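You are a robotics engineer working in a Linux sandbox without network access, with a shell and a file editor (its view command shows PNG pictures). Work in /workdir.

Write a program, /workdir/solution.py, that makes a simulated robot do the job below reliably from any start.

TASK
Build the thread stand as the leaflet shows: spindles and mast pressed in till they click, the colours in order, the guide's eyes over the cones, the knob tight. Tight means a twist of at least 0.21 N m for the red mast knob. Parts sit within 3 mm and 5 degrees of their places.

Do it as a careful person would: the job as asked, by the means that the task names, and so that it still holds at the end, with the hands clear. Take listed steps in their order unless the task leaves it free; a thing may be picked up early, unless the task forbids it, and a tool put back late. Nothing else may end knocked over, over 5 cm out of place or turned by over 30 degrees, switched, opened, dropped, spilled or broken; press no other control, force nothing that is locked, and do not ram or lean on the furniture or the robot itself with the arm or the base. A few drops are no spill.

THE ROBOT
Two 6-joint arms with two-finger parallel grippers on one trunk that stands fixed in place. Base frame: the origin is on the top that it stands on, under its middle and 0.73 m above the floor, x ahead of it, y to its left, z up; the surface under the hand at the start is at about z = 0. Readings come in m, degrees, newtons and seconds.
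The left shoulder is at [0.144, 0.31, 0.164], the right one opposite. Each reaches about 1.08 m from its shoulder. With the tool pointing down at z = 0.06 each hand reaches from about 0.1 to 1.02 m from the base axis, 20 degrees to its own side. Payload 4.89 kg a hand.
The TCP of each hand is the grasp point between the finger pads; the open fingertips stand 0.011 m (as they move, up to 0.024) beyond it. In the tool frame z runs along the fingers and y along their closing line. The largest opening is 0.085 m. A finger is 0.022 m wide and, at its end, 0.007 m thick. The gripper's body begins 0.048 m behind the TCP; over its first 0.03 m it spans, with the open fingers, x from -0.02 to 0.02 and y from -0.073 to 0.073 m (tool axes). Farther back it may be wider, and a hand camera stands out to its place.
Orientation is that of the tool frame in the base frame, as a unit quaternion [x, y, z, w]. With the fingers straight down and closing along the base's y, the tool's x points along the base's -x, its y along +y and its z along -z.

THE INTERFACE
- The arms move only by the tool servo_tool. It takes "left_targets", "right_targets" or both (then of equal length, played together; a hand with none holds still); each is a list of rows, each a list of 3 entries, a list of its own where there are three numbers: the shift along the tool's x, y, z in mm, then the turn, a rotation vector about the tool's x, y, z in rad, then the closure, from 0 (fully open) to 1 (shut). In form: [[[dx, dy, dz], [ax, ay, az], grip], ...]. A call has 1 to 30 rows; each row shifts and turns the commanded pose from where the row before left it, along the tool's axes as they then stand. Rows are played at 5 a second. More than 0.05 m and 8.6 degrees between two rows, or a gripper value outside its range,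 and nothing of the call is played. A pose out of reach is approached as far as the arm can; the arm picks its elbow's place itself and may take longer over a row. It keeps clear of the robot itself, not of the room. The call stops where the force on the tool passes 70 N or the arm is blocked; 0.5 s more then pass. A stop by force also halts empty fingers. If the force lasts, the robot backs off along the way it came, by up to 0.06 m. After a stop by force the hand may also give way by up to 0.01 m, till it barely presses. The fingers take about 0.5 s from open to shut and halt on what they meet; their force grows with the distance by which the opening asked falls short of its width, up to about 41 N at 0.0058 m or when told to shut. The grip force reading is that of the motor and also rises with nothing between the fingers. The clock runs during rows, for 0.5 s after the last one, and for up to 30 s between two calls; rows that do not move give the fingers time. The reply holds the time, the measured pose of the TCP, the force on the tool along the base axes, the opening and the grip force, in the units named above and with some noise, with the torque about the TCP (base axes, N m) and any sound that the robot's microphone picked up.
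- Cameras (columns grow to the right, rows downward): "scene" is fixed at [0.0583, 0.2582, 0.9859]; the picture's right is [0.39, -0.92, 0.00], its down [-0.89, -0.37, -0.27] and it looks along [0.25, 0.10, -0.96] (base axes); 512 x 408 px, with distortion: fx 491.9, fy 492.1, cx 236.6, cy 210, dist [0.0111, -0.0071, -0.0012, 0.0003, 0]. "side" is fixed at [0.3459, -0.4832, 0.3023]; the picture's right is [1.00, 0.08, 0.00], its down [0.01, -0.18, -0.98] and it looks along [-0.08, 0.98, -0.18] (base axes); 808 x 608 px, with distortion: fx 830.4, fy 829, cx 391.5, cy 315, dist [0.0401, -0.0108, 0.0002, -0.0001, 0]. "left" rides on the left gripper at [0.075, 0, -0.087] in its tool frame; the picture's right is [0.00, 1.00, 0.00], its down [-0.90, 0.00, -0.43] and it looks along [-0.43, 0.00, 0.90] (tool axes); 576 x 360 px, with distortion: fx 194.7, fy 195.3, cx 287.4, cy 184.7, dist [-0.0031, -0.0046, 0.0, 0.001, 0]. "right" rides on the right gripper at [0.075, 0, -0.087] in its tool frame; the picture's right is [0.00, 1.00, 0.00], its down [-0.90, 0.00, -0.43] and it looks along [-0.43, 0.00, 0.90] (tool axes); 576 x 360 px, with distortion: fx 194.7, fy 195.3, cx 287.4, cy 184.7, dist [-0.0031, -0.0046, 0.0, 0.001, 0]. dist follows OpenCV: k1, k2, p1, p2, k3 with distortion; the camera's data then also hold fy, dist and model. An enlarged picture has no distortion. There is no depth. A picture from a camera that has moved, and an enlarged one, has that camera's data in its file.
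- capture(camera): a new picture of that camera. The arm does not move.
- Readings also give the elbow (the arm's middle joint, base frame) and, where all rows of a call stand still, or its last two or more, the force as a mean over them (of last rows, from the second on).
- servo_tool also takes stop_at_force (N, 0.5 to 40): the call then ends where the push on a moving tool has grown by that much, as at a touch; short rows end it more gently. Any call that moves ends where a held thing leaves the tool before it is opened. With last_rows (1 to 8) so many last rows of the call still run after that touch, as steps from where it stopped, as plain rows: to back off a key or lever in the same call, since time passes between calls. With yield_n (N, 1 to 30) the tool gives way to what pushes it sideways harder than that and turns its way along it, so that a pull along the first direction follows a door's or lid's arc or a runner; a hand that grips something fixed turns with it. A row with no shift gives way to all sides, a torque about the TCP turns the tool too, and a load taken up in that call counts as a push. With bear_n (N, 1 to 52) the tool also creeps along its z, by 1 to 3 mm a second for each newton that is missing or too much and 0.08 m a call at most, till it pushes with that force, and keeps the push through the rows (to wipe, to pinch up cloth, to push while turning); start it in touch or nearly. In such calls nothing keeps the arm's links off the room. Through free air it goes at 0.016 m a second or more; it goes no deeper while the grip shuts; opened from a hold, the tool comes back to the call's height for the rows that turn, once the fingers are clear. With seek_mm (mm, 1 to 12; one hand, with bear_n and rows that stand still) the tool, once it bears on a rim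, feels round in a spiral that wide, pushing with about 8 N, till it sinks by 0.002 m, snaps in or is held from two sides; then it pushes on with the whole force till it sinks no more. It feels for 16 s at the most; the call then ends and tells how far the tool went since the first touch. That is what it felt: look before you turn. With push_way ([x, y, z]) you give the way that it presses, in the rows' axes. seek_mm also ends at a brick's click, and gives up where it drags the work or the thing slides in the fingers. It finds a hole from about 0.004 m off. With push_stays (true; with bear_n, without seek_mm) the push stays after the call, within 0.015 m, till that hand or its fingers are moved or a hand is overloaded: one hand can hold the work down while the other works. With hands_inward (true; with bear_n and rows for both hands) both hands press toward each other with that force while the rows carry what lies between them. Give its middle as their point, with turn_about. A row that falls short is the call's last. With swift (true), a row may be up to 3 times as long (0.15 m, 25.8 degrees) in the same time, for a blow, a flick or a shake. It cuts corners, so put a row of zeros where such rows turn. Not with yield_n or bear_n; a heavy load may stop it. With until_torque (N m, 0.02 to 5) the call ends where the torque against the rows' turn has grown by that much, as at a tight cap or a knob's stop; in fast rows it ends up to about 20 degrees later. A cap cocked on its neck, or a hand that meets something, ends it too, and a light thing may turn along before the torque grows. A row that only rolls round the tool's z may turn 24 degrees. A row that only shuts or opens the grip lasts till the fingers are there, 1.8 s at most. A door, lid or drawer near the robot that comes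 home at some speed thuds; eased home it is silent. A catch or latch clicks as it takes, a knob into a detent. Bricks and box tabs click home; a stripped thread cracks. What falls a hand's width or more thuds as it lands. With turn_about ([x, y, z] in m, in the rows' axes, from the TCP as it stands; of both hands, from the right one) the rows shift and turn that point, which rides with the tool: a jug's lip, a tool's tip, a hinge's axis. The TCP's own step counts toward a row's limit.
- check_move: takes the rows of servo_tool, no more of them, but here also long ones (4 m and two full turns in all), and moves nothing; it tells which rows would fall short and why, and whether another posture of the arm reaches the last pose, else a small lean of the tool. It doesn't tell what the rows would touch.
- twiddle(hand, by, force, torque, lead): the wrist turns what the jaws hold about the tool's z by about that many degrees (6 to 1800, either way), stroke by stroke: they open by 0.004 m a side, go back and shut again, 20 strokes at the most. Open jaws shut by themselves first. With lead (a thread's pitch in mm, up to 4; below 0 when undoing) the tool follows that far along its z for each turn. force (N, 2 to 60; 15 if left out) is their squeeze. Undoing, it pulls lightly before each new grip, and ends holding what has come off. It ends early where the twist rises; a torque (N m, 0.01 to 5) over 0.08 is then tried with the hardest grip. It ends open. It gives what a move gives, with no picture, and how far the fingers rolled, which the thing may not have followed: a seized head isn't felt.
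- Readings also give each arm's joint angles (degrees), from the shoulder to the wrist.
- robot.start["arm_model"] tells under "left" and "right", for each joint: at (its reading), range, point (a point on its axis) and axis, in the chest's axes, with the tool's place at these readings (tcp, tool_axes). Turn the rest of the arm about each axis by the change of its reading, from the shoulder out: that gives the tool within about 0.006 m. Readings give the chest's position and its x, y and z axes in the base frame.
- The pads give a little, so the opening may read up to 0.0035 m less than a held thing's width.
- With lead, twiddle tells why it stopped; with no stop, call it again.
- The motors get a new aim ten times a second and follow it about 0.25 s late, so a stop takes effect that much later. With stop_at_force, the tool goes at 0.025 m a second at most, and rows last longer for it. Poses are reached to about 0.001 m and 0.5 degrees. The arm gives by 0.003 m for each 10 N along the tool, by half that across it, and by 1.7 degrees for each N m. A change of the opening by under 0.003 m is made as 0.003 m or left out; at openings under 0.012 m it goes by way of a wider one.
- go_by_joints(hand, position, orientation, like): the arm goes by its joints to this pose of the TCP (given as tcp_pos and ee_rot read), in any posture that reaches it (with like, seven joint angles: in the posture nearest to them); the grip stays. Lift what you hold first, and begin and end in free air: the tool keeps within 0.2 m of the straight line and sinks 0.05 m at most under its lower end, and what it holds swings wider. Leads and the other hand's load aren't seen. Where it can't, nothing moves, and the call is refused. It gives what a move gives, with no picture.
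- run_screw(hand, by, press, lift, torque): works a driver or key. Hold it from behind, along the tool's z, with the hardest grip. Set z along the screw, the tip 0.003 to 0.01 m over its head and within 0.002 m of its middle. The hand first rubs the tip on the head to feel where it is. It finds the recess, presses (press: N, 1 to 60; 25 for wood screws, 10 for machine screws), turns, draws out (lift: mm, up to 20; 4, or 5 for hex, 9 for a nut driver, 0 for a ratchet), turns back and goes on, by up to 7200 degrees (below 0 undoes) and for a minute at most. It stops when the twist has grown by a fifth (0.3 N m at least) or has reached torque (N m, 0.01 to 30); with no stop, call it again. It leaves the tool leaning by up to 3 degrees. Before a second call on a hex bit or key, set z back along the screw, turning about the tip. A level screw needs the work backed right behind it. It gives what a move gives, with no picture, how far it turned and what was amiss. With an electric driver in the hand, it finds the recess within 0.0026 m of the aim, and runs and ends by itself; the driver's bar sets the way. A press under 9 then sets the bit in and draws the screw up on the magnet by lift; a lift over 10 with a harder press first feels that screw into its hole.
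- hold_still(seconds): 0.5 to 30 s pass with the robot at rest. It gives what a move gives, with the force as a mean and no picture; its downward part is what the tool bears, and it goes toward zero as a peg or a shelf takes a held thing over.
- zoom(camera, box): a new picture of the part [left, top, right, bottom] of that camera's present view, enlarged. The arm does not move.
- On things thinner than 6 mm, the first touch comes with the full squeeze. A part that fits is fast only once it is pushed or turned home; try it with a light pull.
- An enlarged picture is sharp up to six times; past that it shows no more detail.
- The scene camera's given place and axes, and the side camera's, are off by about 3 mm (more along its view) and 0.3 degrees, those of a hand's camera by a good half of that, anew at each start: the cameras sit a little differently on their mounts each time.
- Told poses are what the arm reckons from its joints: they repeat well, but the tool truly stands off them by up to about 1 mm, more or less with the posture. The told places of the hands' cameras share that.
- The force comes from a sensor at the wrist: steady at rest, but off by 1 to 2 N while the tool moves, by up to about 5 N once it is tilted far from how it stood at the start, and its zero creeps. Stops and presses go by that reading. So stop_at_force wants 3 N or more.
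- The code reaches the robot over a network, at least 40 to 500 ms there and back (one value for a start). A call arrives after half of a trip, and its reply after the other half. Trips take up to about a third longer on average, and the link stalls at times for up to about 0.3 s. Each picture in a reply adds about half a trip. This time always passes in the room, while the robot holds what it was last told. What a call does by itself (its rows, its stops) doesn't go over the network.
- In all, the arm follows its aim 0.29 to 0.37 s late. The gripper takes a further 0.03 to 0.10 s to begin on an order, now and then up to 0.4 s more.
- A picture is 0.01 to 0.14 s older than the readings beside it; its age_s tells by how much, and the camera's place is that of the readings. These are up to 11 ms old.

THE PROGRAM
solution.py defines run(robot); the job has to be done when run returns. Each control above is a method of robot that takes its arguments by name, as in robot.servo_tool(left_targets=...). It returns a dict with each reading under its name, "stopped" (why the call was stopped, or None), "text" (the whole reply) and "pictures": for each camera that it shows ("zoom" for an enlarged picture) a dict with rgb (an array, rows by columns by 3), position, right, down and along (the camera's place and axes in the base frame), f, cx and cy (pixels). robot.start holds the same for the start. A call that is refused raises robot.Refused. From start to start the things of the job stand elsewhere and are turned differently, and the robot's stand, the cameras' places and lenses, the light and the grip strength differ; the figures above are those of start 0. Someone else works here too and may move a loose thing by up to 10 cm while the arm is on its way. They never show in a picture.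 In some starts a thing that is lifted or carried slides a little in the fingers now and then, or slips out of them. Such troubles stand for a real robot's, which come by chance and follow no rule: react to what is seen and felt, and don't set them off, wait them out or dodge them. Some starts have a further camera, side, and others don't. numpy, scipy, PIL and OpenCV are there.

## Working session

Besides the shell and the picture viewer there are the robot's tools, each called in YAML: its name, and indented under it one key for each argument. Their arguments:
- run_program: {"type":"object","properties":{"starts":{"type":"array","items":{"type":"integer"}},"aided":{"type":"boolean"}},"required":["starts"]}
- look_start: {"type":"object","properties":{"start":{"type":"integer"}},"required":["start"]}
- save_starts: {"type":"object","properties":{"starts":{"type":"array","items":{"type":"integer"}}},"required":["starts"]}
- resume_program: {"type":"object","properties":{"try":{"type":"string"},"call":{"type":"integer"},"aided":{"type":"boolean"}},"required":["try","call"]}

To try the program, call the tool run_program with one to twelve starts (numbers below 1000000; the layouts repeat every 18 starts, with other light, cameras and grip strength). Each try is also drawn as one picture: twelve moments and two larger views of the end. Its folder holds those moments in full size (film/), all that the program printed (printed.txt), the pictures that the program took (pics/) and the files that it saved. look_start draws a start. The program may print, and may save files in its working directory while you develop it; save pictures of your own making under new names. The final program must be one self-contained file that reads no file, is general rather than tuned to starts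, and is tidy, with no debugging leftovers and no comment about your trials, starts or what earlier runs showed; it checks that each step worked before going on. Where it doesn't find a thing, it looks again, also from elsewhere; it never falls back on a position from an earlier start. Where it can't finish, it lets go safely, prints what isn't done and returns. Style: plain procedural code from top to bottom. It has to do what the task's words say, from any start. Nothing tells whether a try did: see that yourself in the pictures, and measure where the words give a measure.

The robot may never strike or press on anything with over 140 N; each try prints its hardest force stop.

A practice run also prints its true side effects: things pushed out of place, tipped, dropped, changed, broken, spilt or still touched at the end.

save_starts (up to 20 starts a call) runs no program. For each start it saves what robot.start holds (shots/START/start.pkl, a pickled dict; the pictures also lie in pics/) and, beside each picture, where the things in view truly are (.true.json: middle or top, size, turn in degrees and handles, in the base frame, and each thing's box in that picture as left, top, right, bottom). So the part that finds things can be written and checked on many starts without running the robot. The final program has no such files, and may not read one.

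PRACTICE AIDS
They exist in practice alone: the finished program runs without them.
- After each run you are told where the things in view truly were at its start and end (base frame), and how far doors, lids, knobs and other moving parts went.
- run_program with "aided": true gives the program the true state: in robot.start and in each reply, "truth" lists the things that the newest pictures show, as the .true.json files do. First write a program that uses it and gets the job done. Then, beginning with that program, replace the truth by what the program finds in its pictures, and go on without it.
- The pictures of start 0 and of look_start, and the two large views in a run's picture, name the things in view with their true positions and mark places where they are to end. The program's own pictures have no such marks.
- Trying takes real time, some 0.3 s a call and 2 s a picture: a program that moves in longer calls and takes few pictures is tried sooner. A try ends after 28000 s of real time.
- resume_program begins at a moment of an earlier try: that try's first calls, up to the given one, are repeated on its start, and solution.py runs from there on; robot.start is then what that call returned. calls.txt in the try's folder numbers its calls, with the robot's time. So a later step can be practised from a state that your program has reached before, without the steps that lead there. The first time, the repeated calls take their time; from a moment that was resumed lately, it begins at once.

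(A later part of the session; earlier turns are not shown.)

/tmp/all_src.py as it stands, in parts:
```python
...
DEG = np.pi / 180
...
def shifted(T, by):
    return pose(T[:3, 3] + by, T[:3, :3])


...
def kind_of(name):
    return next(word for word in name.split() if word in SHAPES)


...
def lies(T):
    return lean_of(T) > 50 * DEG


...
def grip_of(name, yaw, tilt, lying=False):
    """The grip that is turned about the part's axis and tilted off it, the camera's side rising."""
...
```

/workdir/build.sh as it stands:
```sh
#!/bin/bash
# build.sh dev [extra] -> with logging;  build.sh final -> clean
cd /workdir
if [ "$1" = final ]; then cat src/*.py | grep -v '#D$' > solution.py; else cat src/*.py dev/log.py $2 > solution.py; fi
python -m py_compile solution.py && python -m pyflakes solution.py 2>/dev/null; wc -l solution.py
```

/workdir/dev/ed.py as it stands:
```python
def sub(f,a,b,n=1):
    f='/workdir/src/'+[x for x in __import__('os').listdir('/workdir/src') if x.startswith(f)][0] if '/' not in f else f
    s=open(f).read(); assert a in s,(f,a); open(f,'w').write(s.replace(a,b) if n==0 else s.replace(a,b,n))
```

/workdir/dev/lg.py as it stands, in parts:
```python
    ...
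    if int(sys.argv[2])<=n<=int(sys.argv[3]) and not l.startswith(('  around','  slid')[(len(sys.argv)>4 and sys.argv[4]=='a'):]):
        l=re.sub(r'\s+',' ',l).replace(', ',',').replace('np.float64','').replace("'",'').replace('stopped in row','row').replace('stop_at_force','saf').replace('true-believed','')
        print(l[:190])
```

```bash
cd /workdir && cat src/70_grips.py; diff keep/src_032/80_handling.py src/80_handling.py; diff keep/src_032/70_grips.py src/70_grips.py
```

```text
# ---------------------------------------------------------------- choosing grips
# Per kind, in mm: how low on it the fingertips reach, its width there and its top; then, in degrees, the turn that
# leaves it the same, the leans at which it comes to rest, and the lean at which it is laid down (from there the
# guide tips back upright). A grip is the tool's pose in the part's frame.

GRIPS = {
    "spindle": dict(floor=58, width=10, top=90, same=15, rests=(0, 90), laid=90),
    "holder": dict(floor=6.5, width=33, top=36, same=15, rests=(0, 114, 180), laid=114),
    "cone": dict(floor=66, width=43, top=108, same=15, rests=(0, 93.9), laid=93.9),
    "mast": dict(floor=172, width=14, top=228, same=90, rests=(0, 90), laid=90),
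    "guide": dict(floor=3, width=25, top=18, same=360, rests=(0, 172), laid=65),
    "knob": dict(floor=4, width=30, top=20, same=15, rests=(0, 35, 90, 180), laid=90),
}
TILTS = (0, 15, 30, -15, 45, -30, 60, -45)
LIFT, HOVER = 0.04, 0.035      # how far a part is lifted to be free, and how high it is brought over a seat's rim
REACH_DOWN = 0.005             # how much lower than planned the fingers may go on a part that lies


def lies(T):
    return lean_of(T) > 50 * DEG


def upturned(T):
    return lean_of(T) > 145 * DEG


def width_of(name):
    """How wide a part is between the fingers; a holder that stands on its head is taken by its brim."""
    return (56 if name in HOLDERS and upturned(THINGS[name]["T"]) else GRIPS[kind_of(name)]["width"]) * MM


def grip_of(name, yaw, tilt, lying=False):
    """The grip that is turned about the part's axis and tilted off it, the camera's side rising."""
    sine, cosine = abs(np.sin(tilt * DEG)), np.cos(tilt * DEG)
    depth = 4 + 8 * sine
    if lying:      # the fingertips stay off what it lies on
        depth = min(depth, (width_of(name) / MM / 2 - 5 - 11 * abs(cosine)) / sine)
    point = Z * (GRIPS[kind_of(name)]["floor"] + depth * cosine + 11 * sine) * MM
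    return facing(point, yaw * DEG, tilt * DEG) @ pose(Z * (depth * MM - fingertip(width_of(name))))


def open_for(name):
    return width_of(name) + 18 * MM


def backed(name, T, more=0.0):
    """The tool's pose drawn back from a grip till the fingers are well clear of the part."""
    g = GRIPS[kind_of(name)]
    return T @ pose(-Z * ((g["top"] - g["floor"] + 22) * MM + more))


def room_along(scene, *poses):
    path = straight(scene["hand"], *poses, step=0.025)
    return -1.0 if path is None else clearance(scene, path).min()


def room_cost(room):
    return np.inf if room < 2.5 * MM else max(0.016 - room, 0) ** 2 / 0.008 ** 2


def grip_cost(scene, name, T, rise):
    """The cost of the tightness for open fingers that come to or leave T, and for closed ones up to rise above it."""
    scene = dict(scene, opening=open_for(name), load=None)
    room = room_along(scene, backed(name, T), T) if T[2, 2] < 0 else 0
    if room > 0:
        room = min(room, room_along(dict(scene, opening=width_of(name)), T, shifted(T, Z * rise)))
    return room_cost(room)


def ready_pose(hand, name, T):
    """Where the hand waits before it goes in to the grip at T: drawn back to cruising height if there is room."""
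    scene, near = setting(hand, alone=True, opening=open_for(name)), backed(name, T)
    poses = [backed(name, T, more) for more in np.linspace(max(cruise() + 0.03 - near[2, 3], 0), 0, 4)]
    return next((A for A in poses if room_along(scene, A, near) > 0.008), near)


def roll_cost(hand, T, q):
    return np.abs(solve_joints(hand, T) - q)[3:].sum() / 20


def bad_luck(name, hand, T):
    """The cost of a grip for being like those that did not work on this part."""
    return sum(1 + 4 * (angle_between(T, tried) < 40 * DEG) for what, which, tried in STATE["mishaps"]
               if (what, which) == (name, hand) and distance(T, tried) < 0.04)


def yaws_for(name):
    return (90, 270) if name == "guide" else range(0, 360, GRIPS[kind_of(name)]["same"])


def can_take(name):
    """Whether there is room for any grip on a part where it stands."""
    scenes = [setting(hand, [name], alone=True) for hand in HANDS]
    return any(grip_cost(scene, name, THINGS[name]["T"] @ grip_of(name, yaw, tilt), LIFT) < 2
               for tilt in TILTS for scene in scenes for yaw in yaws_for(name))


def stances(name, start, goal):
    """How a part may be held on its way between two poses, as (cost, tilt, how far below its usual grip)."""
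    g = GRIPS[kind_of(name)]
    if lies(goal) and upturned(start):
        return [(i / 4, tilt, max(g["floor"] + 22 * abs(np.sin(tilt * DEG)) + 3 - g["top"], 0) * MM)
                for i, tilt in enumerate((150, -120, 135, -135, 120, -150, 165))]
    if lies(goal):
        lows = np.arange(0, g["floor"] * (1 if kind_of(name) in RODS else 0.5), 25) * MM
        return [(abs(abs(tilt) - 90) / 30, tilt, low) for tilt in (90, -90, 65, -65, 115, -115, 45, 135) for low in lows]
    if lies(start):
        return [(abs(abs(tilt) - 50) / 30 + 0.3 * (tilt < 0), tilt, 0) for tilt in (45, 60, 30, 75, -45, -30, -60)]
    return [(abs(tilt) / 30 + 0.3 * (tilt < 0), tilt, 0) for tilt in TILTS]


def ways_to_carry(name, start, seat):
    """Yields ways (hand, grip, goal) to take a part at start and to lower it into a seat, the best first."""
    same, ways = GRIPS[kind_of(name)]["same"], []
    tiers = [(toll + 0.7 * (hand != STATE["busy"]), hand, tilt, low)
             for hand in HANDS for toll, tilt, low in stances(name, start, seat_pose(seat))]
    if name == "knob" and seat["on"]:      # it is screwed on about the tool's axis, which needs room all around
        tiers = [(toll + sum(min(grip_cost(setting(hand, [name], alone=True), name, seat_pose(seat) @ grip_of(name, yaw, 0), 0), 3)
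                             for yaw in range(0, 360, 45)), hand, 0, 0) for toll, hand, tilt, _ in tiers if tilt == 0]
    for toll, hand, tilt, low in sorted(tiers):
        while ways and ways[0][0] < toll:
            yield ways.pop(0)[1:]
        scene, at_goal = setting(hand, [name], alone=True), {}
        for yaw in yaws_for(name):
            grip = shifted(grip_of(name, yaw, tilt, lies(start)), -Z * low)
            cost, options = toll + grip_cost(scene, name, start @ grip, LIFT) + bad_luck(name, hand, start @ grip), []
            for extra in range(0, 360, same) if cost < np.inf else ():
                goal, key = seat_pose(seat) @ spin(extra), (yaw + extra) % 360
                if key not in at_goal:
                    at_goal[key] = grip_cost(scene, name, goal @ grip, seat["depth"] + HOVER)
                if at_goal[key] < np.inf:
                    effort = (roll_cost(hand, start @ grip, joints(hand))
                              + roll_cost(hand, goal @ grip, solve_joints(hand, start @ grip)))
                    options.append((cost + at_goal[key] + effort, hand, grip, goal))
            ways += sorted(options, key=lambda way: way[0])[:1]
        ways.sort(key=lambda way: way[0])
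    yield from (way[1:] for way in ways)


def choose_way(name, seat):
    """The best hand and grip with which the whole trip to a seat can be made; None if there is none."""
    for hand, grip, goal in islice(ways_to_carry(name, THINGS[name]["T"], seat), 12):
        taking, giving = THINGS[name]["T"] @ grip, goal @ grip
        ready, lifted = ready_pose(hand, name, taking), shifted(taking, Z * LIFT)
        hover = shifted(giving, Z * (seat["depth"] + HOVER))
        make_way(hand, [ready, taking, hover, giving])
        laden = setting(hand, [name], opening=width_of(name), load=(kind_of(name), inverse(grip)))
        paths = [path_to(setting(hand, opening=open_for(name)), tool_pose(hand), ready),
                 straight(hand, ready, taking, lifted), path_to(laden, lifted, hover), straight(hand, hover, giving)]
        log("  way", name, hand, f"tilt {180 - lean_of(grip) / DEG:.0f}", [p is not None for p in paths])  #D
        if all(path is not None for path in paths) and in_reach(hand, paths):
            return hand, grip
    return None


def laid_pose(name):
    """A part's pose when it is laid on the table with its middle over the origin."""
    s = shape_of(name)
    R, middle = row_frames(np.array([[0, 0, 0, 0, GRIPS[kind_of(name)]["laid"] * DEG]]), s["points"] - middle_of(s))
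    return pose(middle[0], R[0]) @ pose(-middle_of(s))


def table_seat(T):
    return dict(on=None, T=T, depth=0.0)


def free_seats(name, laid):
    """Places where a part can be stood or laid for a while: holes of the rack, or the roomiest spots among the parts."""
    if kind_of(name) in RODS and not laid:
        return [seat for seat in rack_seats(name) if not sitter(seat)]
    rests = [spin(yaw) for yaw in (range(0, 360, 90) if name == "guide" else (0,))]
    if laid:
        rests = [spin(yaw) @ laid_pose(name) for yaw in range(0, 360, 30)]
    spots = [(x, y, 0) for x in np.arange(0.1, 0.55, 0.035) for y in np.arange(-0.1, ROOM["wall"] - 0.1, 0.035)
             if cv2.pointPolygonTest(ROOM["area"], (x, y), True) > 0.02]
    blocks, corners, places = blocks_around(name) + SHAPES["robot"]["blocks"], corners_of(shape_of(name)), []
    for spot, rest in product(spots, rests):
        T = pose(spot, THINGS["base"]["T"][:3, :3]) @ rest
        room = block_gaps(apply(T, corners), blocks).min()
        if room > 0.02 and distance(T, THINGS[name]["T"]) > 0.02:
            places.append((distance(T, THINGS["base"]["T"]) - 8 * min(room, 0.07), T))
    return [table_seat(T) for _, T in sorted(places, key=lambda place: place[0])[:150]]
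27,28c27,39
<     if lies(planned):      # the fingers go down as far as they can, to get past its middle
<         slide(hand, shifted(target(), -Z * REACH_DOWN), 0.001, stop_at_force=3)
---
>     if lies(planned):      # the fingers feel their way down past its middle, and leave room to swing forward as they shut
>         spare = fingertip(width_of(name)) - fingertip(open_for(name)) + 1.3 * MM
>         slide(hand, shifted(target(), -Z * (REACH_DOWN + spare)), 0.001, stop_at_force=3)
>         slide(hand, shifted(tool_pose(hand), Z * spare))
> 
> 
> def give_up_grip(hand, name, reason):
>     STATE["held"].pop(hand, None)
>     set_fingers(hand, open_for(name))
>     STATE["mishaps"].append((name, hand, tool_pose(hand)))
>     settle(hand, backed(name, tool_pose(hand)))
>     lose(name)
>     raise Trouble(reason)
35,41c46,49
<     STATE["opening"][hand] = set_fingers(hand, 0)[hand + "_width"]
<     if abs(STATE["opening"][hand] - width) > 4 * MM:
<         set_fingers(hand, open_for(name))
<         STATE["mishaps"].append((name, hand, tool_pose(hand)))
<         settle(hand, backed(name, tool_pose(hand)))
<         lose(name)
<         raise Trouble(f"the fingers did not close on the {name} as they should")
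---
>     reply = set_fingers(hand, 0)
>     STATE["opening"][hand] = reply[hand + "_width"]
>     if reply["stopped"] or abs(reply[hand + "_width"] - width) > 4 * MM:
>         give_up_grip(hand, name, f"the fingers did not close on the {name} as they should")
46c54,55
<     slide(hand, shifted(tool_pose(hand), Z * LIFT), 0.01)
---
>     if slide(hand, shifted(tool_pose(hand), Z * LIFT), 0.01)["stopped"]:
>         give_up_grip(hand, name, f"the {name} does not come free")
65a75
>     downs = np.arange(-9, GRIPS[kind_of(name)]["top"] - GRIPS[kind_of(name)]["floor"] - 2, 2)
67c77
<                for aside, swing, down in product(set(steps[::2] * 1.5), set(steps * 3), range(-9, 31, 2))]
---
>                for aside, swing, down in product(set(steps[::2] * 1.5), set(steps * 3), downs)]
278a289,290
>         if not hand_with(name) and lies(THINGS[name]["T"]):      # it may have been seen wrongly
>             lose(name)
39c39
<         depth = min(depth, (width_of(name) / MM / 2 - 3.5 - 11 * abs(cosine)) / sine)
---
>         depth = min(depth, (width_of(name) / MM / 2 - 5 - 11 * abs(cosine)) / sine)
```

```bash
cd /workdir && cat src/40_arms.py; grep -n "def fingertip" -A12 src/*.py
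```

```text
# ---------------------------------------------------------------- the arms: kinematics and bodies

STATE = dict(robot=None, reading=None, arm={}, opening={}, aim={}, held={}, busy="left", calibrated=set(), heard="",
             berth=0.0, mishaps=[])


def read_arm_model(start):
    for hand in HANDS:
        model = start["arm_model"][hand]
        p = np.array(model["point"])[[0, 1, 3, 4, 5, 6]]
        tcp, across = np.array(model["tcp"]), np.array(model["axis"][1])
        out = across * np.sign(across @ (p[1] - p[0]))
        STATE["arm"][hand] = dict(
            foot=p[0] + start["chest position"], side=np.sign(p[0][1]), shoulder=out @ (p[1] - p[0]),
            fore_offset=out @ (p[2] - p[0]), wrist_offset=out @ (p[4] - p[0]),
            upper=np.linalg.norm(np.cross(p[2] - p[1], out)), fore=np.linalg.norm(p[3] - p[2]),
            wrist=abs((p[5] - p[4]) @ np.array(model["axis"][5])),
            tool=(tcp - p[4]) @ np.array(model["tool_axes"])[:, 2],
            limits=np.array(model["range"])[[0, 1, 3, 4, 5, 6]] * DEG)
    SHAPES.update(posts=fixed_posts(), plate=at(bar(196, 60, 80, 110), -23))
    SHAPES["robot"] = join(SHAPES["posts"], SHAPES["plate"])


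def joints(hand):
    return np.array(STATE["reading"][hand + "_joint angles"])[[0, 1, 3, 4, 5, 6]] * DEG


def tool_pose(hand):
    r = STATE["reading"]
    return pose(r[hand + "_tcp_pos"], Rotation.from_quat(r[hand + "_ee_rot"]).as_matrix())


def arm_plane(arm, pan):
    """The level direction in which an arm points, and the one in which its shoulder sticks out."""
    heading = -arm["side"] * pan
    return (np.stack([np.cos(heading), np.sin(heading), 0 * pan], -1),
            arm["side"] * np.stack([np.sin(heading), -np.cos(heading), 0 * pan], -1))


def forward(hand, q):
    """For rows of joint angles: the tool's poses, and the arm as rods (link, ends, radius, number of balls)."""
    arm, q = STATE["arm"][hand], np.atleast_2d(q)
    ahead, out = arm_plane(arm, q[:, 0])

    def way(angle):
        return np.sin(angle)[:, None] * ahead + np.cos(angle)[:, None] * Z

    pitch = q[:, 1] + q[:, 2] - q[:, 3]
    elbow = arm["foot"] + arm["upper"] * way(q[:, 1])
    wrist = elbow + arm["fore"] * way(q[:, 1] + q[:, 2])
    hinge = way(pitch + np.pi / 2)
    centre = wrist + arm["wrist_offset"] * out + arm["wrist"] * hinge
    z = np.cos(q[:, 4:5]) * out - np.sin(q[:, 4:5]) * way(pitch)
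    x = -np.cos(q[:, 5:6]) * hinge + arm["side"] * np.sin(q[:, 5:6]) * np.cross(z, hinge)
    T = np.tile(np.eye(4), (len(q), 1, 1))
    T[:, :3, :] = np.stack([x, np.cross(z, x), z, centre + arm["tool"] * z], 2)
    shoulder, upper, fore = arm["foot"] + arm["shoulder"] * out, way(q[:, 1]), way(q[:, 1] + q[:, 2])
    return T, [(0, arm["foot"] + 0.06 * out, arm["foot"] + 0.162 * out, 0.068, 3),
               (1, shoulder + 0.04 * upper, shoulder + 0.075 * upper, 0.078, 2),
               (1, shoulder, shoulder + arm["upper"] * upper, 0.058, 9),
               (2, elbow + 0.02 * out, elbow + 0.155 * out, 0.064, 4),
               (3, elbow + arm["fore_offset"] * out, wrist + arm["fore_offset"] * out, 0.047, 10),
               (3, wrist + 0.005 * out - 0.08 * fore, wrist + 0.005 * out + 0.016 * fore, 0.066, 4),
               (4, wrist + 0.04 * out, wrist + arm["wrist_offset"] * out, 0.044, 4),
               (5, centre - (arm["wrist"] + 0.02) * hinge, centre, 0.044, 4),
               (6, centre - 0.02 * z, centre + 0.08 * z, 0.044, 4)]


def solve_joints(hand, T):
    """The joint angles, in the posture that the arms start in, for a tool pose; None if it is out of reach."""
    arm, z = STATE["arm"][hand], T[:3, 2]
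    centre = T[:3, 3] - arm["tool"] * z - arm["foot"]
    level = np.hypot(centre[0], centre[1])
    if level < arm["wrist_offset"] + 0.02:
        return None
    pan = -arm["side"] * np.arctan2(centre[1], centre[0]) - np.arcsin(arm["wrist_offset"] / level)
    ahead, out = arm_plane(arm, pan)
    pitch = np.arctan2(-z @ ahead, -z[2])
    hinge = np.cos(pitch) * ahead - np.sin(pitch) * Z
    wrist = centre - arm["wrist"] * hinge
    r, h = wrist @ ahead, wrist[2]
    cosine = (r * r + h * h - arm["upper"] ** 2 - arm["fore"] ** 2) / (2 * arm["upper"] * arm["fore"])
    if abs(cosine) > 1:
        return None
    elbow = np.arccos(cosine)
    lift = np.arctan2(r, h) - np.arctan2(arm["fore"] * np.sin(elbow), arm["upper"] + arm["fore"] * cosine)
    q = np.array([pan, lift, elbow, lift + elbow - pitch, np.arccos(np.clip(z @ out, -1, 1)),
                  np.arctan2(arm["side"] * T[:3, 0] @ np.cross(z, hinge), -T[:3, 0] @ hinge)])
    return q if within_limits(hand, q) else None


def safe_limits(hand):
    """The joints' ranges, kept off their ends and off the stretched arm and the straight wrist."""
    limits = STATE["arm"][hand]["limits"] + [4 * DEG, -4 * DEG]
    limits[2], limits[4] = (20 * DEG, 157 * DEG), (20 * DEG, 160 * DEG)
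    return limits


def within_limits(hand, q):
    limits = safe_limits(hand)
    return bool(((q >= limits[:, 0]) & (q <= limits[:, 1])).all())


def fingertip(opening):
    """How far the fingertips stand beyond the TCP; they swing forward as they close."""
    return np.sqrt(0.05715 ** 2 - (opening / 2 - 0.0052) ** 2) - 0.0328


def gripper_balls(opening):
    """The gripper as balls (x, y, z, radius) in the tool frame."""
    half, tip = opening / 2 / MM, fingertip(opening) / MM
    low, high = np.array([half + 21, tip - 50]), np.array([min(55 + half / 3, 61), -63 - 0.55 * half])
    balls = [(0, 0, -120, 41), (0, 0, -142, 41), (82, 0, -99, 20), (52, 0, -120, 13),
             (-44, 0, -91, 17), (-44, 0, -111, 17)]
    for s in (-1, 1):
        balls += [(0, s * 13, -67, 20), (0, s * 22, -86, 22)]
        balls += [(0, s * y, z, 15) for share in (0.33, 0.66, 1) for y, z in [low + share * (high - low)]]
        for t in (-1, 1):
            balls += [(t * 9, s * (half + 3.5), tip - 2, 2.5), (t * 7, s * (half + 7), tip - 47, 12),
                      (t * 4, s * low[0], low[1], 11)]
            balls += [(t * 5, s * (half + 6.5), tip - back, 6.5) for back in (8, 19, 30)]
    return np.array(balls, float) * MM


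def surface_balls(s):
    """Small balls all over a shape's blocks."""
    balls = []
    for frame, half, is_round in s["blocks"]:
        x, y, z = (np.linspace(-h, h, 2 + int(h / 0.009)) for h in half)
        a = np.linspace(0, 2 * np.pi, 4 + int(half[0] / 0.003), endpoint=False)
        rim = (np.stack([np.cos(a), np.sin(a)], 1) * half[0] if is_round else
               [(u, v) for u in x for v in y if abs(u) == half[0] or abs(v) == half[1]])
        balls += list(apply(frame, [(u, v, w) for u, v in rim for w in z]))
    return np.c_[balls, np.full(len(balls), MM)]


def body_balls(hand, q, opening, load=None):
    """Centres (rows, balls, 3) and radii of an arm's balls, and the link that each belongs to.

    Links 0 to 6 run from the shoulder to the wrist; 7 is the gripper and 8 its load (kind, pose in the tool).
    """
    T, rods = forward(hand, q)
    groups = [gripper_balls(opening)]
    if load is not None:
        balls = surface_balls(SHAPES[load[0]])
        groups.append(np.c_[apply(load[1], balls[:, :3]), balls[:, 3]])
    centres = [a[:, None] + np.linspace(0, 1, n)[:, None] * (b - a)[:, None] for _, a, b, _, n in rods]
    centres += [g[:, :3] @ T[:, :3, :3].transpose(0, 2, 1) + T[:, None, :3, 3] for g in groups]
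    radii = [np.full(n, r) for *_, r, n in rods] + [g[:, 3] for g in groups]
    links = [np.full(len(r), link) for link, r in zip([rod[0] for rod in rods] + [7, 8], radii)]
    return np.concatenate(centres, 1), np.concatenate(radii), np.concatenate(links)


def fixed_posts():
    """The arms' feet, and the trunk with its pole."""
    feet = [at(join(taper(76, 0, 76, 100), taper(62, 100, 62, 240)), *arm["foot"][:2] / MM)
            for arm in STATE["arm"].values()]
    pole = moved(taper(30, 0, 30, 1000), pose((-0.008, 0, 0.1), turn(Y, -12.5 * DEG)))
    return join(*feet, taper(56, 0, 56, 85), pole)


def block_gaps(centres, blocks):
    """The distance of each point to the nearest of these boxes and cylinders."""
    gaps = np.full(centres.shape[:-1], 1.0)
    for frame, half, is_round in blocks:
        d = np.abs((centres - frame[:3, 3]) @ frame[:3, :3])
        if is_round:
            a, b, c = np.hypot(d[..., 0], d[..., 1]) - half[0], -1.0, d[..., 2] - half[2]
        else:
            a, b, c = d[..., 0] - half[0], d[..., 1] - half[1], d[..., 2] - half[2]
        outside = np.sqrt(np.maximum(a, 0) ** 2 + np.maximum(b, 0) ** 2 + np.maximum(c, 0) ** 2)
        gaps = np.minimum(gaps, outside + np.minimum(np.maximum(np.maximum(a, b), c), 0))
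    return gaps


def ball_gaps(centres, radii, others, other_radii):
    """For each row, the least gap between two sets of balls."""
    squares = ((centres ** 2).sum(-1)[:, :, None] + (others ** 2).sum(-1)[:, None]
               - 2 * centres @ others.transpose(0, 2, 1))
    return (np.sqrt(np.maximum(squares, 0)) - radii[:, None] - other_radii).min((1, 2))
src/40_arms.py:106:def fingertip(opening):
src/40_arms.py-107-    """How far the fingertips stand beyond the TCP; they swing forward as they close."""
src/40_arms.py-108-    return np.sqrt(0.05715 ** 2 - (opening / 2 - 0.0052) ** 2) - 0.0328
src/40_arms.py-109-
src/40_arms.py-110-
src/40_arms.py-111-def gripper_balls(opening):
src/40_arms.py-112-    """The gripper as balls (x, y, z, radius) in the tool frame."""
src/40_arms.py-113-    half, tip = opening / 2 / MM, fingertip(opening) / MM
src/40_arms.py-114-    low, high = np.array([half + 21, tip - 50]), np.array([min(55 + half / 3, 61), -63 - 0.55 * half])
src/40_arms.py-115-    balls = [(0, 0, -120, 41), (0, 0, -142, 41), (82, 0, -99, 20), (52, 0, -120, 13),
src/40_arms.py-116-             (-44, 0, -91, 17), (-44, 0, -111, 17)]
src/40_arms.py-117-    for s in (-1, 1):
src/40_arms.py-118-        balls += [(0, s * 13, -67, 20), (0, s * 22, -86, 22)]
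```

```bash
cd /workdir && for d in runs/033_start* runs/032_start* runs/028_start* runs/034_start*; do grep -B2 -A3 "'stop_at_force': 3}" $d/log.txt | grep -v "TRUE\|locate\|around" | sed "s/{'stop_at_force'//; s/stopped in row//; s/(left hand)//; s/(right hand)//" | awk -v d=$d 'BEGIN{p=0} {if(!p){print d; p=1}; print}' | cut -c1-110; done | head -120
```

```text
runs/033_start72
    #153 t257 l n1  [303.7, 321.2, 44.8] F [0.5, -0.5, -0.9] w29.7 
    #154 t258 l n1  [302.3, 322.2, 45.7] F [0.1, -0.2, -1.4] w29.7 
    #155 t260 l n6 : 3} [302.4, 321.4, 41.5] F [0.4, -0.5, -0.5] w29.7 [' 6 : FORCE']
    #156 t261 l n1  [302.5, 321.2, 42.2] F [-0.3, -0.7, 1.8] w10.1 
    #157 t263 l n4  [301.9, 321.3, 81.6] F [0.3, -0.4, -2.1] w10.1 
--
    #411 t566 r n1  [198.3, 336.1, 95.8] F [-0.4, -0.9, 0.8] w28.3 
    #412 t569 r n11 : 5} [196.0, 358.6, 46.3] F [-0.7, -1.1, 0.7] w28.3 
    #413 t571 r n6 : 3} [195.7, 358.8, 42.5] F [-0.6, -0.7, 1.6] w28.3 [' 6 : FORCE']
    #414 t572 r n1  [195.7, 358.6, 42.8] F [-0.4, -1.4, 2.7] w9.5 
    #415 t574 r n5  [195.6, 358.3, 82.3] F [-0.5, -0.7, 0.1] w9.5 
--
    #431 t598 r n11 : 5} [241.2, 204.8, 28.2] F [-0.8, 0.7, 1.0] w28.0 
    #432 t599 r n1  [241.2, 204.8, 28.5] F [-0.9, 0.5, 0.9] w28.0 
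    #433 t602 r n6 : 3} [241.4, 204.9, 24.6] F [-1.6, 1.5, 1.8] w28.0 [' 6 : FORCE']
    #434 t603 r n1  [241.6, 204.8, 25.0] F [-0.9, 0.7, 3.4] w9.5 
    #435 t604 r n5  [241.1, 204.2, 64.7] F [-0.2, 0.9, 0.0] w9.5 
runs/033_start75
    #251 t416 l n11 : 5} [245.2, 591.1, 62.3] F [0.5, -0.1, 0.3] w29.7 
    #252 t417 l n1  [245.2, 591.0, 62.4] F [0.4, -0.3, 0.0] w29.7 
    #253 t419 l n6 : 3} [245.3, 591.3, 57.4] F [0.2, -0.3, 0.3] w29.7 [' 6 : FORCE']
    #254 t420 l n1  [244.9, 591.3, 58.3] F [-0.3, -0.9, 2.7] w9.7 
--
    #270 t451 l n11 : 5} [356.6, 86.3, 30.3] F [0.2, -1.0, 0.7] w27.6 
    #271 t452 l n1  [356.4, 86.2, 30.4] F [-0.1, -0.8, 0.7] w27.6 
    #272 t455 l n6 : 3} [356.5, 86.1, 25.9] F [0.3, -1.1, 1.0] w27.6 [' 6 : FORCE']
    #273 t456 l n1  [356.4, 86.0, 26.6] F [-0.4, -0.5, 3.9] w9.7 
    #274 t458 l n5  [355.9, 86.2, 66.7] F [0.8, -1.0, -0.5] w9.7 
--
    #365 t587 r n11 : 5} [366.6, 397.9, 40.1] F [1.6, 0.0, -1.2] w28.1 
    #366 t588 r n1  [366.6, 397.9, 40.3] F [1.5, 0.0, -0.9] w28.1 
    #367 t590 r n5 : 3} [366.3, 397.2, 35.9] F [1.0, 0.0, -1.3] w28.1 
    #368 t591 r n1  [366.2, 397.3, 36.3] F [1.4, 0.9, 0.7] w9.7 
--
    #387 t618 r n11 : 5} [132.0, 258.7, 29.7] F [1.3, 0.7, -1.1] w27.6 
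    #388 t619 r n1  [132.9, 259.4, 29.6] F [1.3, 0.4, -0.7] w27.6 
    #389 t622 r n6 : 3} [132.9, 259.5, 26.4] F [1.0, 0.2, 0.0] w27.6 [' 6 : FORCE']
    #390 t623 r n1  [133.1, 259.5, 26.9] F [1.9, 0.3, 0.4] w9.7 
    #391 t624 r n5  [132.7, 259.3, 66.5] F [0.7, 0.7, -1.6] w9.7 
--
    #446 t694 r n11 : 5} [269.0, 433.1, 43.5] F [0.8, 0.1, -0.6] w26.9 
    #447 t695 r n1  [268.9, 433.0, 43.4] F [0.9, 0.2, -0.4] w26.9 
    #448 t697 r n5 : 3} [269.3, 433.1, 40.3] F [0.8, -1.2, 1.9] w26.9 
    #449 t699 r n1  [268.9, 433.2, 41.0] F [0.5, 0.7, 0.5] w9.7 ['stops so far: 1, the hardest at 70 N', ' 1 :
    #450 t700 r n5  [269.1, 432.8, 41.0] F [1.4, 0.5, 0.0] w9.7 ['stops so far: 2, the hardest at 70 N', ' 1 :
--
    #473 t752 r n11 : 5} [135.1, 261.2, 28.7] F [0.4, -0.1, -1.1] w27.6 ['stops so far: 7, the hardest at 70 N
    #474 t753 r n1  [136.1, 260.6, 27.9] F [1.2, -0.2, -1.0] w27.6 ['stops so far: 7, the hardest at 70 N']
    #475 t755 r n5 : 3} [135.7, 260.7, 24.9] F [0.6, -0.6, -0.5] w27.6 ['stops so far: 7, the hardest at 70 N'
    #476 t756 r n1  [135.9, 260.8, 25.4] F [0.8, -0.5, 0.6] w9.9 ['stops so far: 7, the hardest at 70 N']
    #477 t758 r n5  [135.9, 260.5, 65.8] F [0.5, -0.1, -2.4] w9.9 ['stops so far: 7, the hardest at 70 N']
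runs/033_start76
    #212 t351 l n11 : 5} [378.0, 342.0, 28.6] F [-0.7, 0.0, 0.9] w27.5 
    #213 t352 l n1  [378.1, 342.0, 28.7] F [-0.5, -0.4, 0.7] w27.5 
    #214 t354 l n6 : 3} [378.1, 342.0, 23.6] F [-0.7, 0.0, 1.2] w27.5 [' 6 : FORCE']
    #215 t355 l n1  [377.8, 341.9, 24.6] F [-0.1, -0.6, 2.6] w9.7 
--
    #244 t402 r n1  [247.8, 90.0, 77.4] F [0.8, -0.1, 0.6] w28.3 
    #245 t404 r n11 : 5} [260.6, 66.7, 30.7] F [0.8, -0.1, 0.7] w28.3 
    #246 t406 r n6 : 3} [260.5, 66.4, 25.8] F [0.8, -1.1, 1.5] w28.3 
    #247 t408 r n1  [260.5, 66.7, 26.3] F [0.9, 0.2, 2.3] w10.1 
    #248 t410 r n5  [260.6, 66.9, 66.3] F [1.1, -0.5, -0.7] w10.1 
--
    #337 t534 r n11 : 5} [379.6, 297.3, 45.9] F [-0.7, -0.7, 2.7] w27.5 
    #338 t535 r n1  [379.6, 297.3, 45.9] F [-0.6, -1.0, 3.3] w27.5 
    #339 t536 r n5 : 3} [379.6, 297.2, 41.1] F [-0.5, -1.3, 3.2] w27.5 
    #340 t538 r n1  [379.6, 297.1, 41.1] F [-0.5, -1.6, 3.2] w9.7 
    #341 t539 r n4  [379.9, 297.0, 81.2] F [0.1, -0.8, 1.5] w9.7 
--
    #361 t571 r n11 : 5} [292.8, 9.0, 30.4] F [-0.7, -0.1, 1.2] w27.5 
    #362 t572 r n1  [292.9, 9.0, 30.4] F [-0.8, 0.0, 1.4] w27.5 
    #363 t574 r n6 : 3} [291.6, 8.9, 25.9] F [-1.2, 0.0, 1.2] w27.5 [' 6 : FORCE']
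    #364 t575 r n1  [291.8, 8.9, 26.4] F [-0.2, 0.4, 2.8] w10.1 
    #365 t577 r n5  [292.5, 9.3, 66.9] F [-1.4, -0.1, 0.0] w10.1 
--
    #496 t729 r n1  [221.3, 358.1, 79.5] F [-0.2, -0.9, 2.7] w29.6 
    #497 t732 r n11 : 5} [202.8, 345.2, 30.4] F [0.3, -0.8, 3.0] w29.6 
    #498 t734 r n5 : 3} [202.7, 345.2, 25.7] F [0.0, -1.2, 2.5] w29.6 
    #499 t735 r n1  [202.7, 345.4, 26.2] F [0.0, 0.1, 4.2] w10.1 
    #500 t737 r n5  [202.7, 345.2, 65.9] F [0.4, -0.8, 1.5] w10.1 
--
    #516 t756 r n11 : 5} [293.9, 5.3, 29.0] F [-1.3, 0.0, 1.9] w27.5 
    #517 t757 r n1  [294.5, 6.6, 29.1] F [-1.4, -0.1, 1.6] w27.5 
    #518 t759 r n6 : 3} [294.6, 6.2, 24.4] F [-1.5, 0.5, 2.5] w27.5 [' 6 : FORCE']
    #519 t760 r n1  [294.8, 6.2, 24.8] F [-0.7, 0.5, 3.6] w10.1 
    #520 t762 r n5  [294.1, 6.0, 65.6] F [-1.3, 0.7, 1.0] w10.1 
runs/033_start79
    #309 t449 l n11 : 5} [301.4, 307.1, 45.8] F [-1.8, -1.0, -0.2] w27.6 
    #310 t450 l n1  [301.3, 307.1, 45.9] F [-1.8, -0.7, -0.5] w27.6 
    #311 t452 l n6 : 3} [302.2, 306.2, 40.6] F [-2.3, -0.5, -0.4] w27.6 
    #312 t453 l n1  [302.2, 306.3, 40.7] F [-2.7, -0.1, 0.2] w10.0 
    #313 t455 l n5  [302.0, 306.2, 80.2] F [-2.0, -0.9, -1.7] w10.0 
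runs/033_start83
    #122 t243 r n11 : 5} [366.7, 354.1, 30.4] F [-0.8, -1.5, -0.2] w27.6 
    #123 t244 r n1  [366.6, 354.1, 30.3] F [-1.2, -1.5, 0.4] w27.6 
    #124 t246 r n6 : 3} [366.8, 354.1, 25.7] F [-0.4, -1.2, 2.4] w27.6 
    #125 t248 r n1  [366.5, 354.0, 26.2] F [-0.9, -1.7, 3.2] w10.0 
    #126 t250 r n5  [366.7, 353.4, 65.7] F [-1.2, -1.7, -1.3] w10.0 
runs/034_start75
    #289 t456 r n11 : 5} [327.4, 444.4, 49.1] F [1.2, -0.4, -0.4] w28.3 
    #290 t457 r n1  [327.5, 444.3, 49.3] F [1.4, -0.7, -0.2] w28.3 
    #291 t459 r n8 : 3} [327.7, 444.4, 41.7] F [1.8, 0.2, 0.7] w28.3 
    #292 t460 r n1  [327.8, 444.0, 43.2] F [1.5, 0.0, -0.7] w28.3 
    #293 t462 r n1  [327.8, 444.0, 43.4] F [1.9, -0.4, 0.2] w9.9 
--
    #315 t499 r n1  [80.0, 240.6, 83.2] F [0.8, 0.4, -0.6] w27.6 
    #316 t502 r n11 : 5} [79.9, 241.0, 29.3] F [0.8, -0.2, -0.5] w27.6 
    #317 t504 r n7 : 3} [80.0, 241.2, 24.1] F [1.1, -0.2, -0.2] w27.6 [' 7 : FORCE']
    #318 t505 r n1  [80.1, 241.0, 26.1] F [1.2, 0.1, -0.6] w27.6 
    #319 t506 r n1  [80.1, 241.1, 26.1] F [1.0, 0.0, -0.6] w9.9 
--
    #336 t528 r n11 : 5} [130.2, 249.7, 31.1] F [2.1, -1.4, -0.7] w27.6 
    #337 t529 r n1  [130.1, 249.5, 30.9] F [2.1, -1.0, -0.8] w27.6 
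    #338 t531 r n8 : 3} [130.1, 249.5, 30.1] F [2.3, -0.8, -0.5] w27.6 [' 4 : FORCE']
    #339 t532 r n1  [130.3, 249.7, 32.1] F [2.0, -0.9, -0.8] w27.6 
    #340 t533 r n1  [130.7, 249.5, 34.3] F [2.1, -2.1, 4.0] w0.0 
--
    #376 t602 l n11 : 5} [111.5, 254.7, 30.5] F [0.9, -0.8, 0.1] w29.7 
    #377 t603 l n1  [111.5, 254.6, 30.6] F [1.1, -0.8, 0.2] w29.7 
```

```bash
cd /workdir && grep -n "^def aimed" -A95 src/50_paths.py
```

```text
178:def aimed(hand):
179-    """Where the motors aim: near the last goal, unless the tool stands well off that."""
180-    T = tool_pose(hand)
181-    aim = STATE["aim"].get(hand, T)
182-    return between(aim, T, 0.3) if distance(aim, T) < 1.2 * MM and angle_between(aim, T) < DEG else T
183-
184-
185-def play(hand, poses, **options):
186-    """Sends the tool through poses, one a row; returns the last reply."""
187-    rows = rows_along(hand, poses, aimed(hand))
188-    STATE["aim"][hand], leaning = poses[-1], "leant on" in STATE["reading"].get("text", "")
189-    for first in range(0, len(rows), 30):
190-        reply = call("servo_tool", **{hand + "_targets": rows[first:first + 30]}, **options)
191-        load = STATE["held"].get(hand)
192-        if load and ("left the tool" in (reply["stopped"] or "") or reply[hand + "_width"] < 0.4 * load["width"]):
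193-            THINGS[load["name"]] = dict(T=tool_pose(hand) @ load["grip"], on=None, lost=True)
194-            del STATE["held"][hand]
195-            raise Trouble(f"the {load['name']} is not between the fingers")
196-        if "leant on" in reply["text"] and not leaning:
197-            STATE["berth"] += 0.01
198-            reply = dict(reply, stopped="the arm touched something")
199-        if reply["stopped"]:
200-            break
201-    return reply
202-
203-
204-def follow(hand, path, goal):
205-    """Plays a path of joint angles, easing in and out."""
206-    T = forward(hand, path)[0]
207-    turns = Rotation.from_matrix(T[:-1, :3, :3].transpose(0, 2, 1) @ T[1:, :3, :3]).magnitude()
208-    cost = np.maximum.reduce([np.linalg.norm(np.diff(T[:, :3, 3], axis=0), axis=1) / 0.036, turns / (7.5 * DEG),
209-                              np.abs(np.diff(path, axis=0)).max(1) / (10 * DEG)])
210-    marks = np.r_[0, np.cumsum(cost + 1e-9)]
211-    weights = np.r_[0.35, 0.7, np.ones(int(np.ceil(max(marks[-1] - 2.1, 0)))), 0.7, 0.35]
212-    stops = np.cumsum(weights) / weights.sum() * marks[-1]
213-    poses = list(forward(hand, np.stack([np.interp(stops, marks, angle) for angle in path.T], 1))[0])
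214-    reply = play(hand, poses[:-1] + [goal])
215-    if reply["stopped"] or distance(tool_pose(hand), goal) > 0.012:
216-        raise Trouble(f"the {hand} arm did not get through ({reply['stopped']})")
217-
218-
219-def path_to(scene, start, goal):
220-    q0, q1 = solve_joints(scene["hand"], start), solve_joints(scene["hand"], goal)
221-    return None if q1 is None else plan_path(scene, joints(scene["hand"]) if q0 is None else q0, q1)
222-
223-
224-def travel(hand, goal):
225-    """Takes the tool to a pose along a clear way."""
226-    path = path_to(setting(hand), tool_pose(hand), goal)
227-    if path is None:
228-        raise Trouble(f"no clear way for the {hand} arm")
229-    follow(hand, path, goal)
230-
231-
232-def slide(hand, goal, step=0.02, **options):
233-    """Takes the tool straight to a pose, in rows of at most this length."""
234-    start = aimed(hand)
235-    n = 1 + int(max(distance(start, goal) / step, angle_between(start, goal) / (5 * DEG)))
236-    return play(hand, [between(start, goal, (i + 1) / n) for i in range(n)], **options)
237-
238-
239-def settle(hand, goal):
240-    """Slides to a pose through free air and corrects what is left of the way."""
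241-    for near in (0.5, 1.2, 1.2):
242-        if distance(tool_pose(hand), goal) < near * MM and angle_between(tool_pose(hand), goal) < near * DEG:
243-            break
244-        if slide(hand, goal)["stopped"]:
245-            raise Trouble(f"the {hand} arm was stopped")
246-
247-
248-def set_fingers(hand, opening):
249-    STATE["opening"][hand] = opening
250-    return play(hand, [aimed(hand)])
251-
252-
253-def facing(position, heading, tilt=0):
254-    """A tool pose with the fingers down, the camera toward this heading, and the fingertips swung toward it."""
255-    return pose(position, turn(Z, heading + np.pi) @ turn(Y, tilt) @ np.diag([-1.0, 1, -1]))
256-
257-
258-def make_way(hand, poses):
259-    """Parks the other arm well away from where this one is to work."""
260-    STATE["busy"], idle, scene = hand, other(hand), setting(other(hand))
261-    angles = [q for T in poses for q in [solve_joints(hand, T)] if q is not None]
262-    centres, radii, _ = body_balls(hand, angles, 0.085, load_of(hand))
263-
264-    def gap(q):
265-        return ball_gaps(centres, radii, *body_balls(idle, q, scene["opening"], scene["load"])[:2]).min()
266-
267-    if gap(joints(idle)) > 0.08:
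268-        return
269-    places = []
270-    for heading, out, height in product(np.arange(-75, 76, 15) * DEG, (0.3, 0.42), (0.38, 0.5, 0.64)):
271-        T = facing(STATE["arm"][idle]["foot"] + [out * np.cos(heading), out * np.sin(heading), 0], heading + np.pi)
272-        T[2, 3] = height
273-        q = solve_joints(idle, T)
```

```bash
cd /workdir && python - <<'E'
exec(open('dev/ed.py').read())
sub('70', '''            grip = shifted(grip_of(name, yaw, tilt, lies(start)), -Z * low)
''', '''            grip = shifted(grip_of(name, yaw, tilt, lies(start)), -Z * low)
            if kind_of(name) == "spindle" and lies(start) and abs((start @ grip)[2, 1]) > np.sin(8 * DEG):
                continue      # both fingertips have to get down beside it
''')
E
grep -n "def row_frames" -A22 src/65_search.py; cat src/66_finding.py; ./build.sh dev dev/x15.py
```

```text
109:def row_frames(rows, corners):
110-    R = Rotation.from_euler("ZY", rows[:, 3:]).as_matrix() @ turn(Z, np.pi / 2)
111-    return R, np.c_[rows[:, :2], rows[:, 2] - (R[:, 2] @ corners.T).min(1)]
112-
113-
114-def best_rows(rows, corners, edges, fields, rests):
115-    """The rows in the order of how well these edges fall on those of the fields; the leans of rest are likelier."""
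116-    scores = []
117-    for some in np.array_split(rows, 1 + len(rows) // 10000):
118-        (R, middles), total, weight = row_frames(some, corners), 0, 0.7
119-        points, tangents = middles[:, None] + edges[:, :3] @ R.swapaxes(1, 2), edges[:, 3:6] @ R.swapaxes(1, 2)
120-        for view, field in fields:
121-            outline = points + edges[:, 6:] * unit(np.cross(R[:, :, 2], middles - view["camera"][:3, 3]))[:, None]
122-            pixels = project(view, outline)[0]
123-            seen, ways = sample(field, pixels), unit(project(view, outline + MM * tangents)[0] - pixels)
124-            total = total + (seen @ [1, 1j, 0] * (ways @ [1, -1j]) ** 2).real.mean(1)
125-            weight = weight + seen[..., 2].mean(1)
126-        scores.append(total / weight * np.where(np.isin(some[:, 4], rests), 1.12, 1))
127-    return rows[np.argsort(np.concatenate(scores))]
128-
129-
130-def distinct(rows, count, apart):
131-    kept = rows[:1]


# ---------------------------------------------------------------- finding the things on the table

REDNESS = {"knob": (0.22, 1), "pink cone": (0.135, 0.7), "cream cone": (-0.07, 0.135), "teal cone": (-1, -0.07)}
YAWS = {"base": range(0, 360, 5), "rack": range(0, 180, 3), "guide": range(0, 360, 6), "leaflet": range(-104, -75, 2)}
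LEVEL = (8, 8, 0.01, 0.01, 0.01, 5)


def has_colour(name, T, views):
    low, high = REDNESS.get(name, (-1, 1))
    return low < redness(shape_of(name), T, views) < high


def slid_to_fit(name, T, views):
    """Slides a wide thing along its x till its ends lie on the strongest edges."""
    s = shape_of(name)
    ends = np.abs(s["tangents"][:, 0]) < 0.5
    ends = shape(s["points"][ends], s["tangents"][ends])

    def contrast(A):
        seen = [(view, *visible_edges(view, moved(ends, A))[:2]) for view in views]
        powers = [seek_edges(view, *edge_pixels(view, p, t)[:2], 2)[1] for view, p, t in seen if len(p)]
        return sum(np.minimum(power, 20).sum() for power in powers)

    places = sorted((T @ pose(X * x) for x in np.arange(-0.3, 0.3, 0.004)), key=contrast, reverse=True)
    return next((A for A in places[:12] if has_place(name, A, 0.012)), T)


def candidates(name, chart):
    """Places where the chart shows the thing standing, as (certainty, pose), best first."""
    kind, views, found = kind_of(name), chart["views"], []
    s, around = assembly(name) if kind == "base" else shape_of(name), solids_around(*family(name))
    for score, T in search(chart, s, YAWS.get(kind, (0,)), 4 if kind in YAWS else 8):
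        if score > 0.13 and kind == "leaflet":
            T = slid_to_fit(name, fit(s, T, views, (0.01, 8, 0.01, 0.01, 0.01, 2), (5, 3), axes=T[:3, :3]), views)
        if score > 0.13 and has_place(name, T):
            T = fit(s, T, views, LEVEL, (4, 2.5, 1.5), around)
            if has_colour(name, T, views) and has_place(name, T):
                found.append((score * agreement(s, T, views, around)[0], T))
    return sorted(found, key=lambda f: -f[0])


def fallen_candidates(name, views, spot, reach):
    """Poses near a spot in which the views show a fallen part, as (certainty, pose), best first."""
    s, around, found = shape_of(name), solids_around(), []
    for T in search_fallen(name, views, spot, reach):
        x, y, _ = apply(T, middle_of(s))
        if x > -0.04 and y < ROOM["wall"] - 0.025 and has_place(name, T, -0.003):
            T = fit(s, T, views, (1, 1, 0.3, 0.3, 0.3, 2), (0.8, 0.6), around, pivot=middle_of(s))
            share, sights = agreement(s, T, views, around)
            if has_colour(name, T, views):
                propped = min(abs(lean_of(T) / DEG - rest) for rest in GRIPS[kind_of(name)]["rests"]) > 1
                found.append((share * min(sights / 2.5, 1) - 0.06 * propped, T))
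    return sorted(found, key=lambda f: -f[0])


def find_wall(views):
    """The wall's foot is the strongest long line on the robot's left."""
    chart = make_chart(views, (0, 0.44), (0.6, 0.95))
    lines = -edge_layer(chart, 0).real.mean(0)
    ROOM["wall"] = float(chart["spots"][0, (lines - cv2.GaussianBlur(lines[None], (0, 0), 6)[0]).argmax(), 1])


def find_things(views, least):
    """Notes afresh each thing that the views show with at least this certainty."""
    THINGS.clear()
    chart = make_chart(views)
    for name in ON_TABLE:
        found = candidates(name, chart)
        log("find", name, [(round(c, 2), show(T)) for c, T in found[:2]])  #D
        if found and found[0][0] > (0.06 if name in BYSTANDERS else least):
            note(name, found[0][1])


def fill_rack(views):
    """Tells at which end of the rack the mast stands; the spindles stand in the other holes."""
    upper = join(bar(14, 14, 110, 200, 4), bar(10, 10, 200, 216))

    def mast_shows(T):
        first = T @ rack_seats("mast")[0]["T"]
        return agreement(upper, fit(upper, first, views, (2, 2, 0.01, 0.01, 0.01, 0.01), (3, 2)), views)[0]

    note("rack", max((THINGS["rack"]["T"] @ spin(yaw) for yaw in (0, 180)), key=mast_shows))
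    for name, seat in zip((*SPINDLES, "mast"), rack_seats("spindle") + rack_seats("mast")):
        note(name, seat_pose(seat), "rack")
2328 solution.py
```

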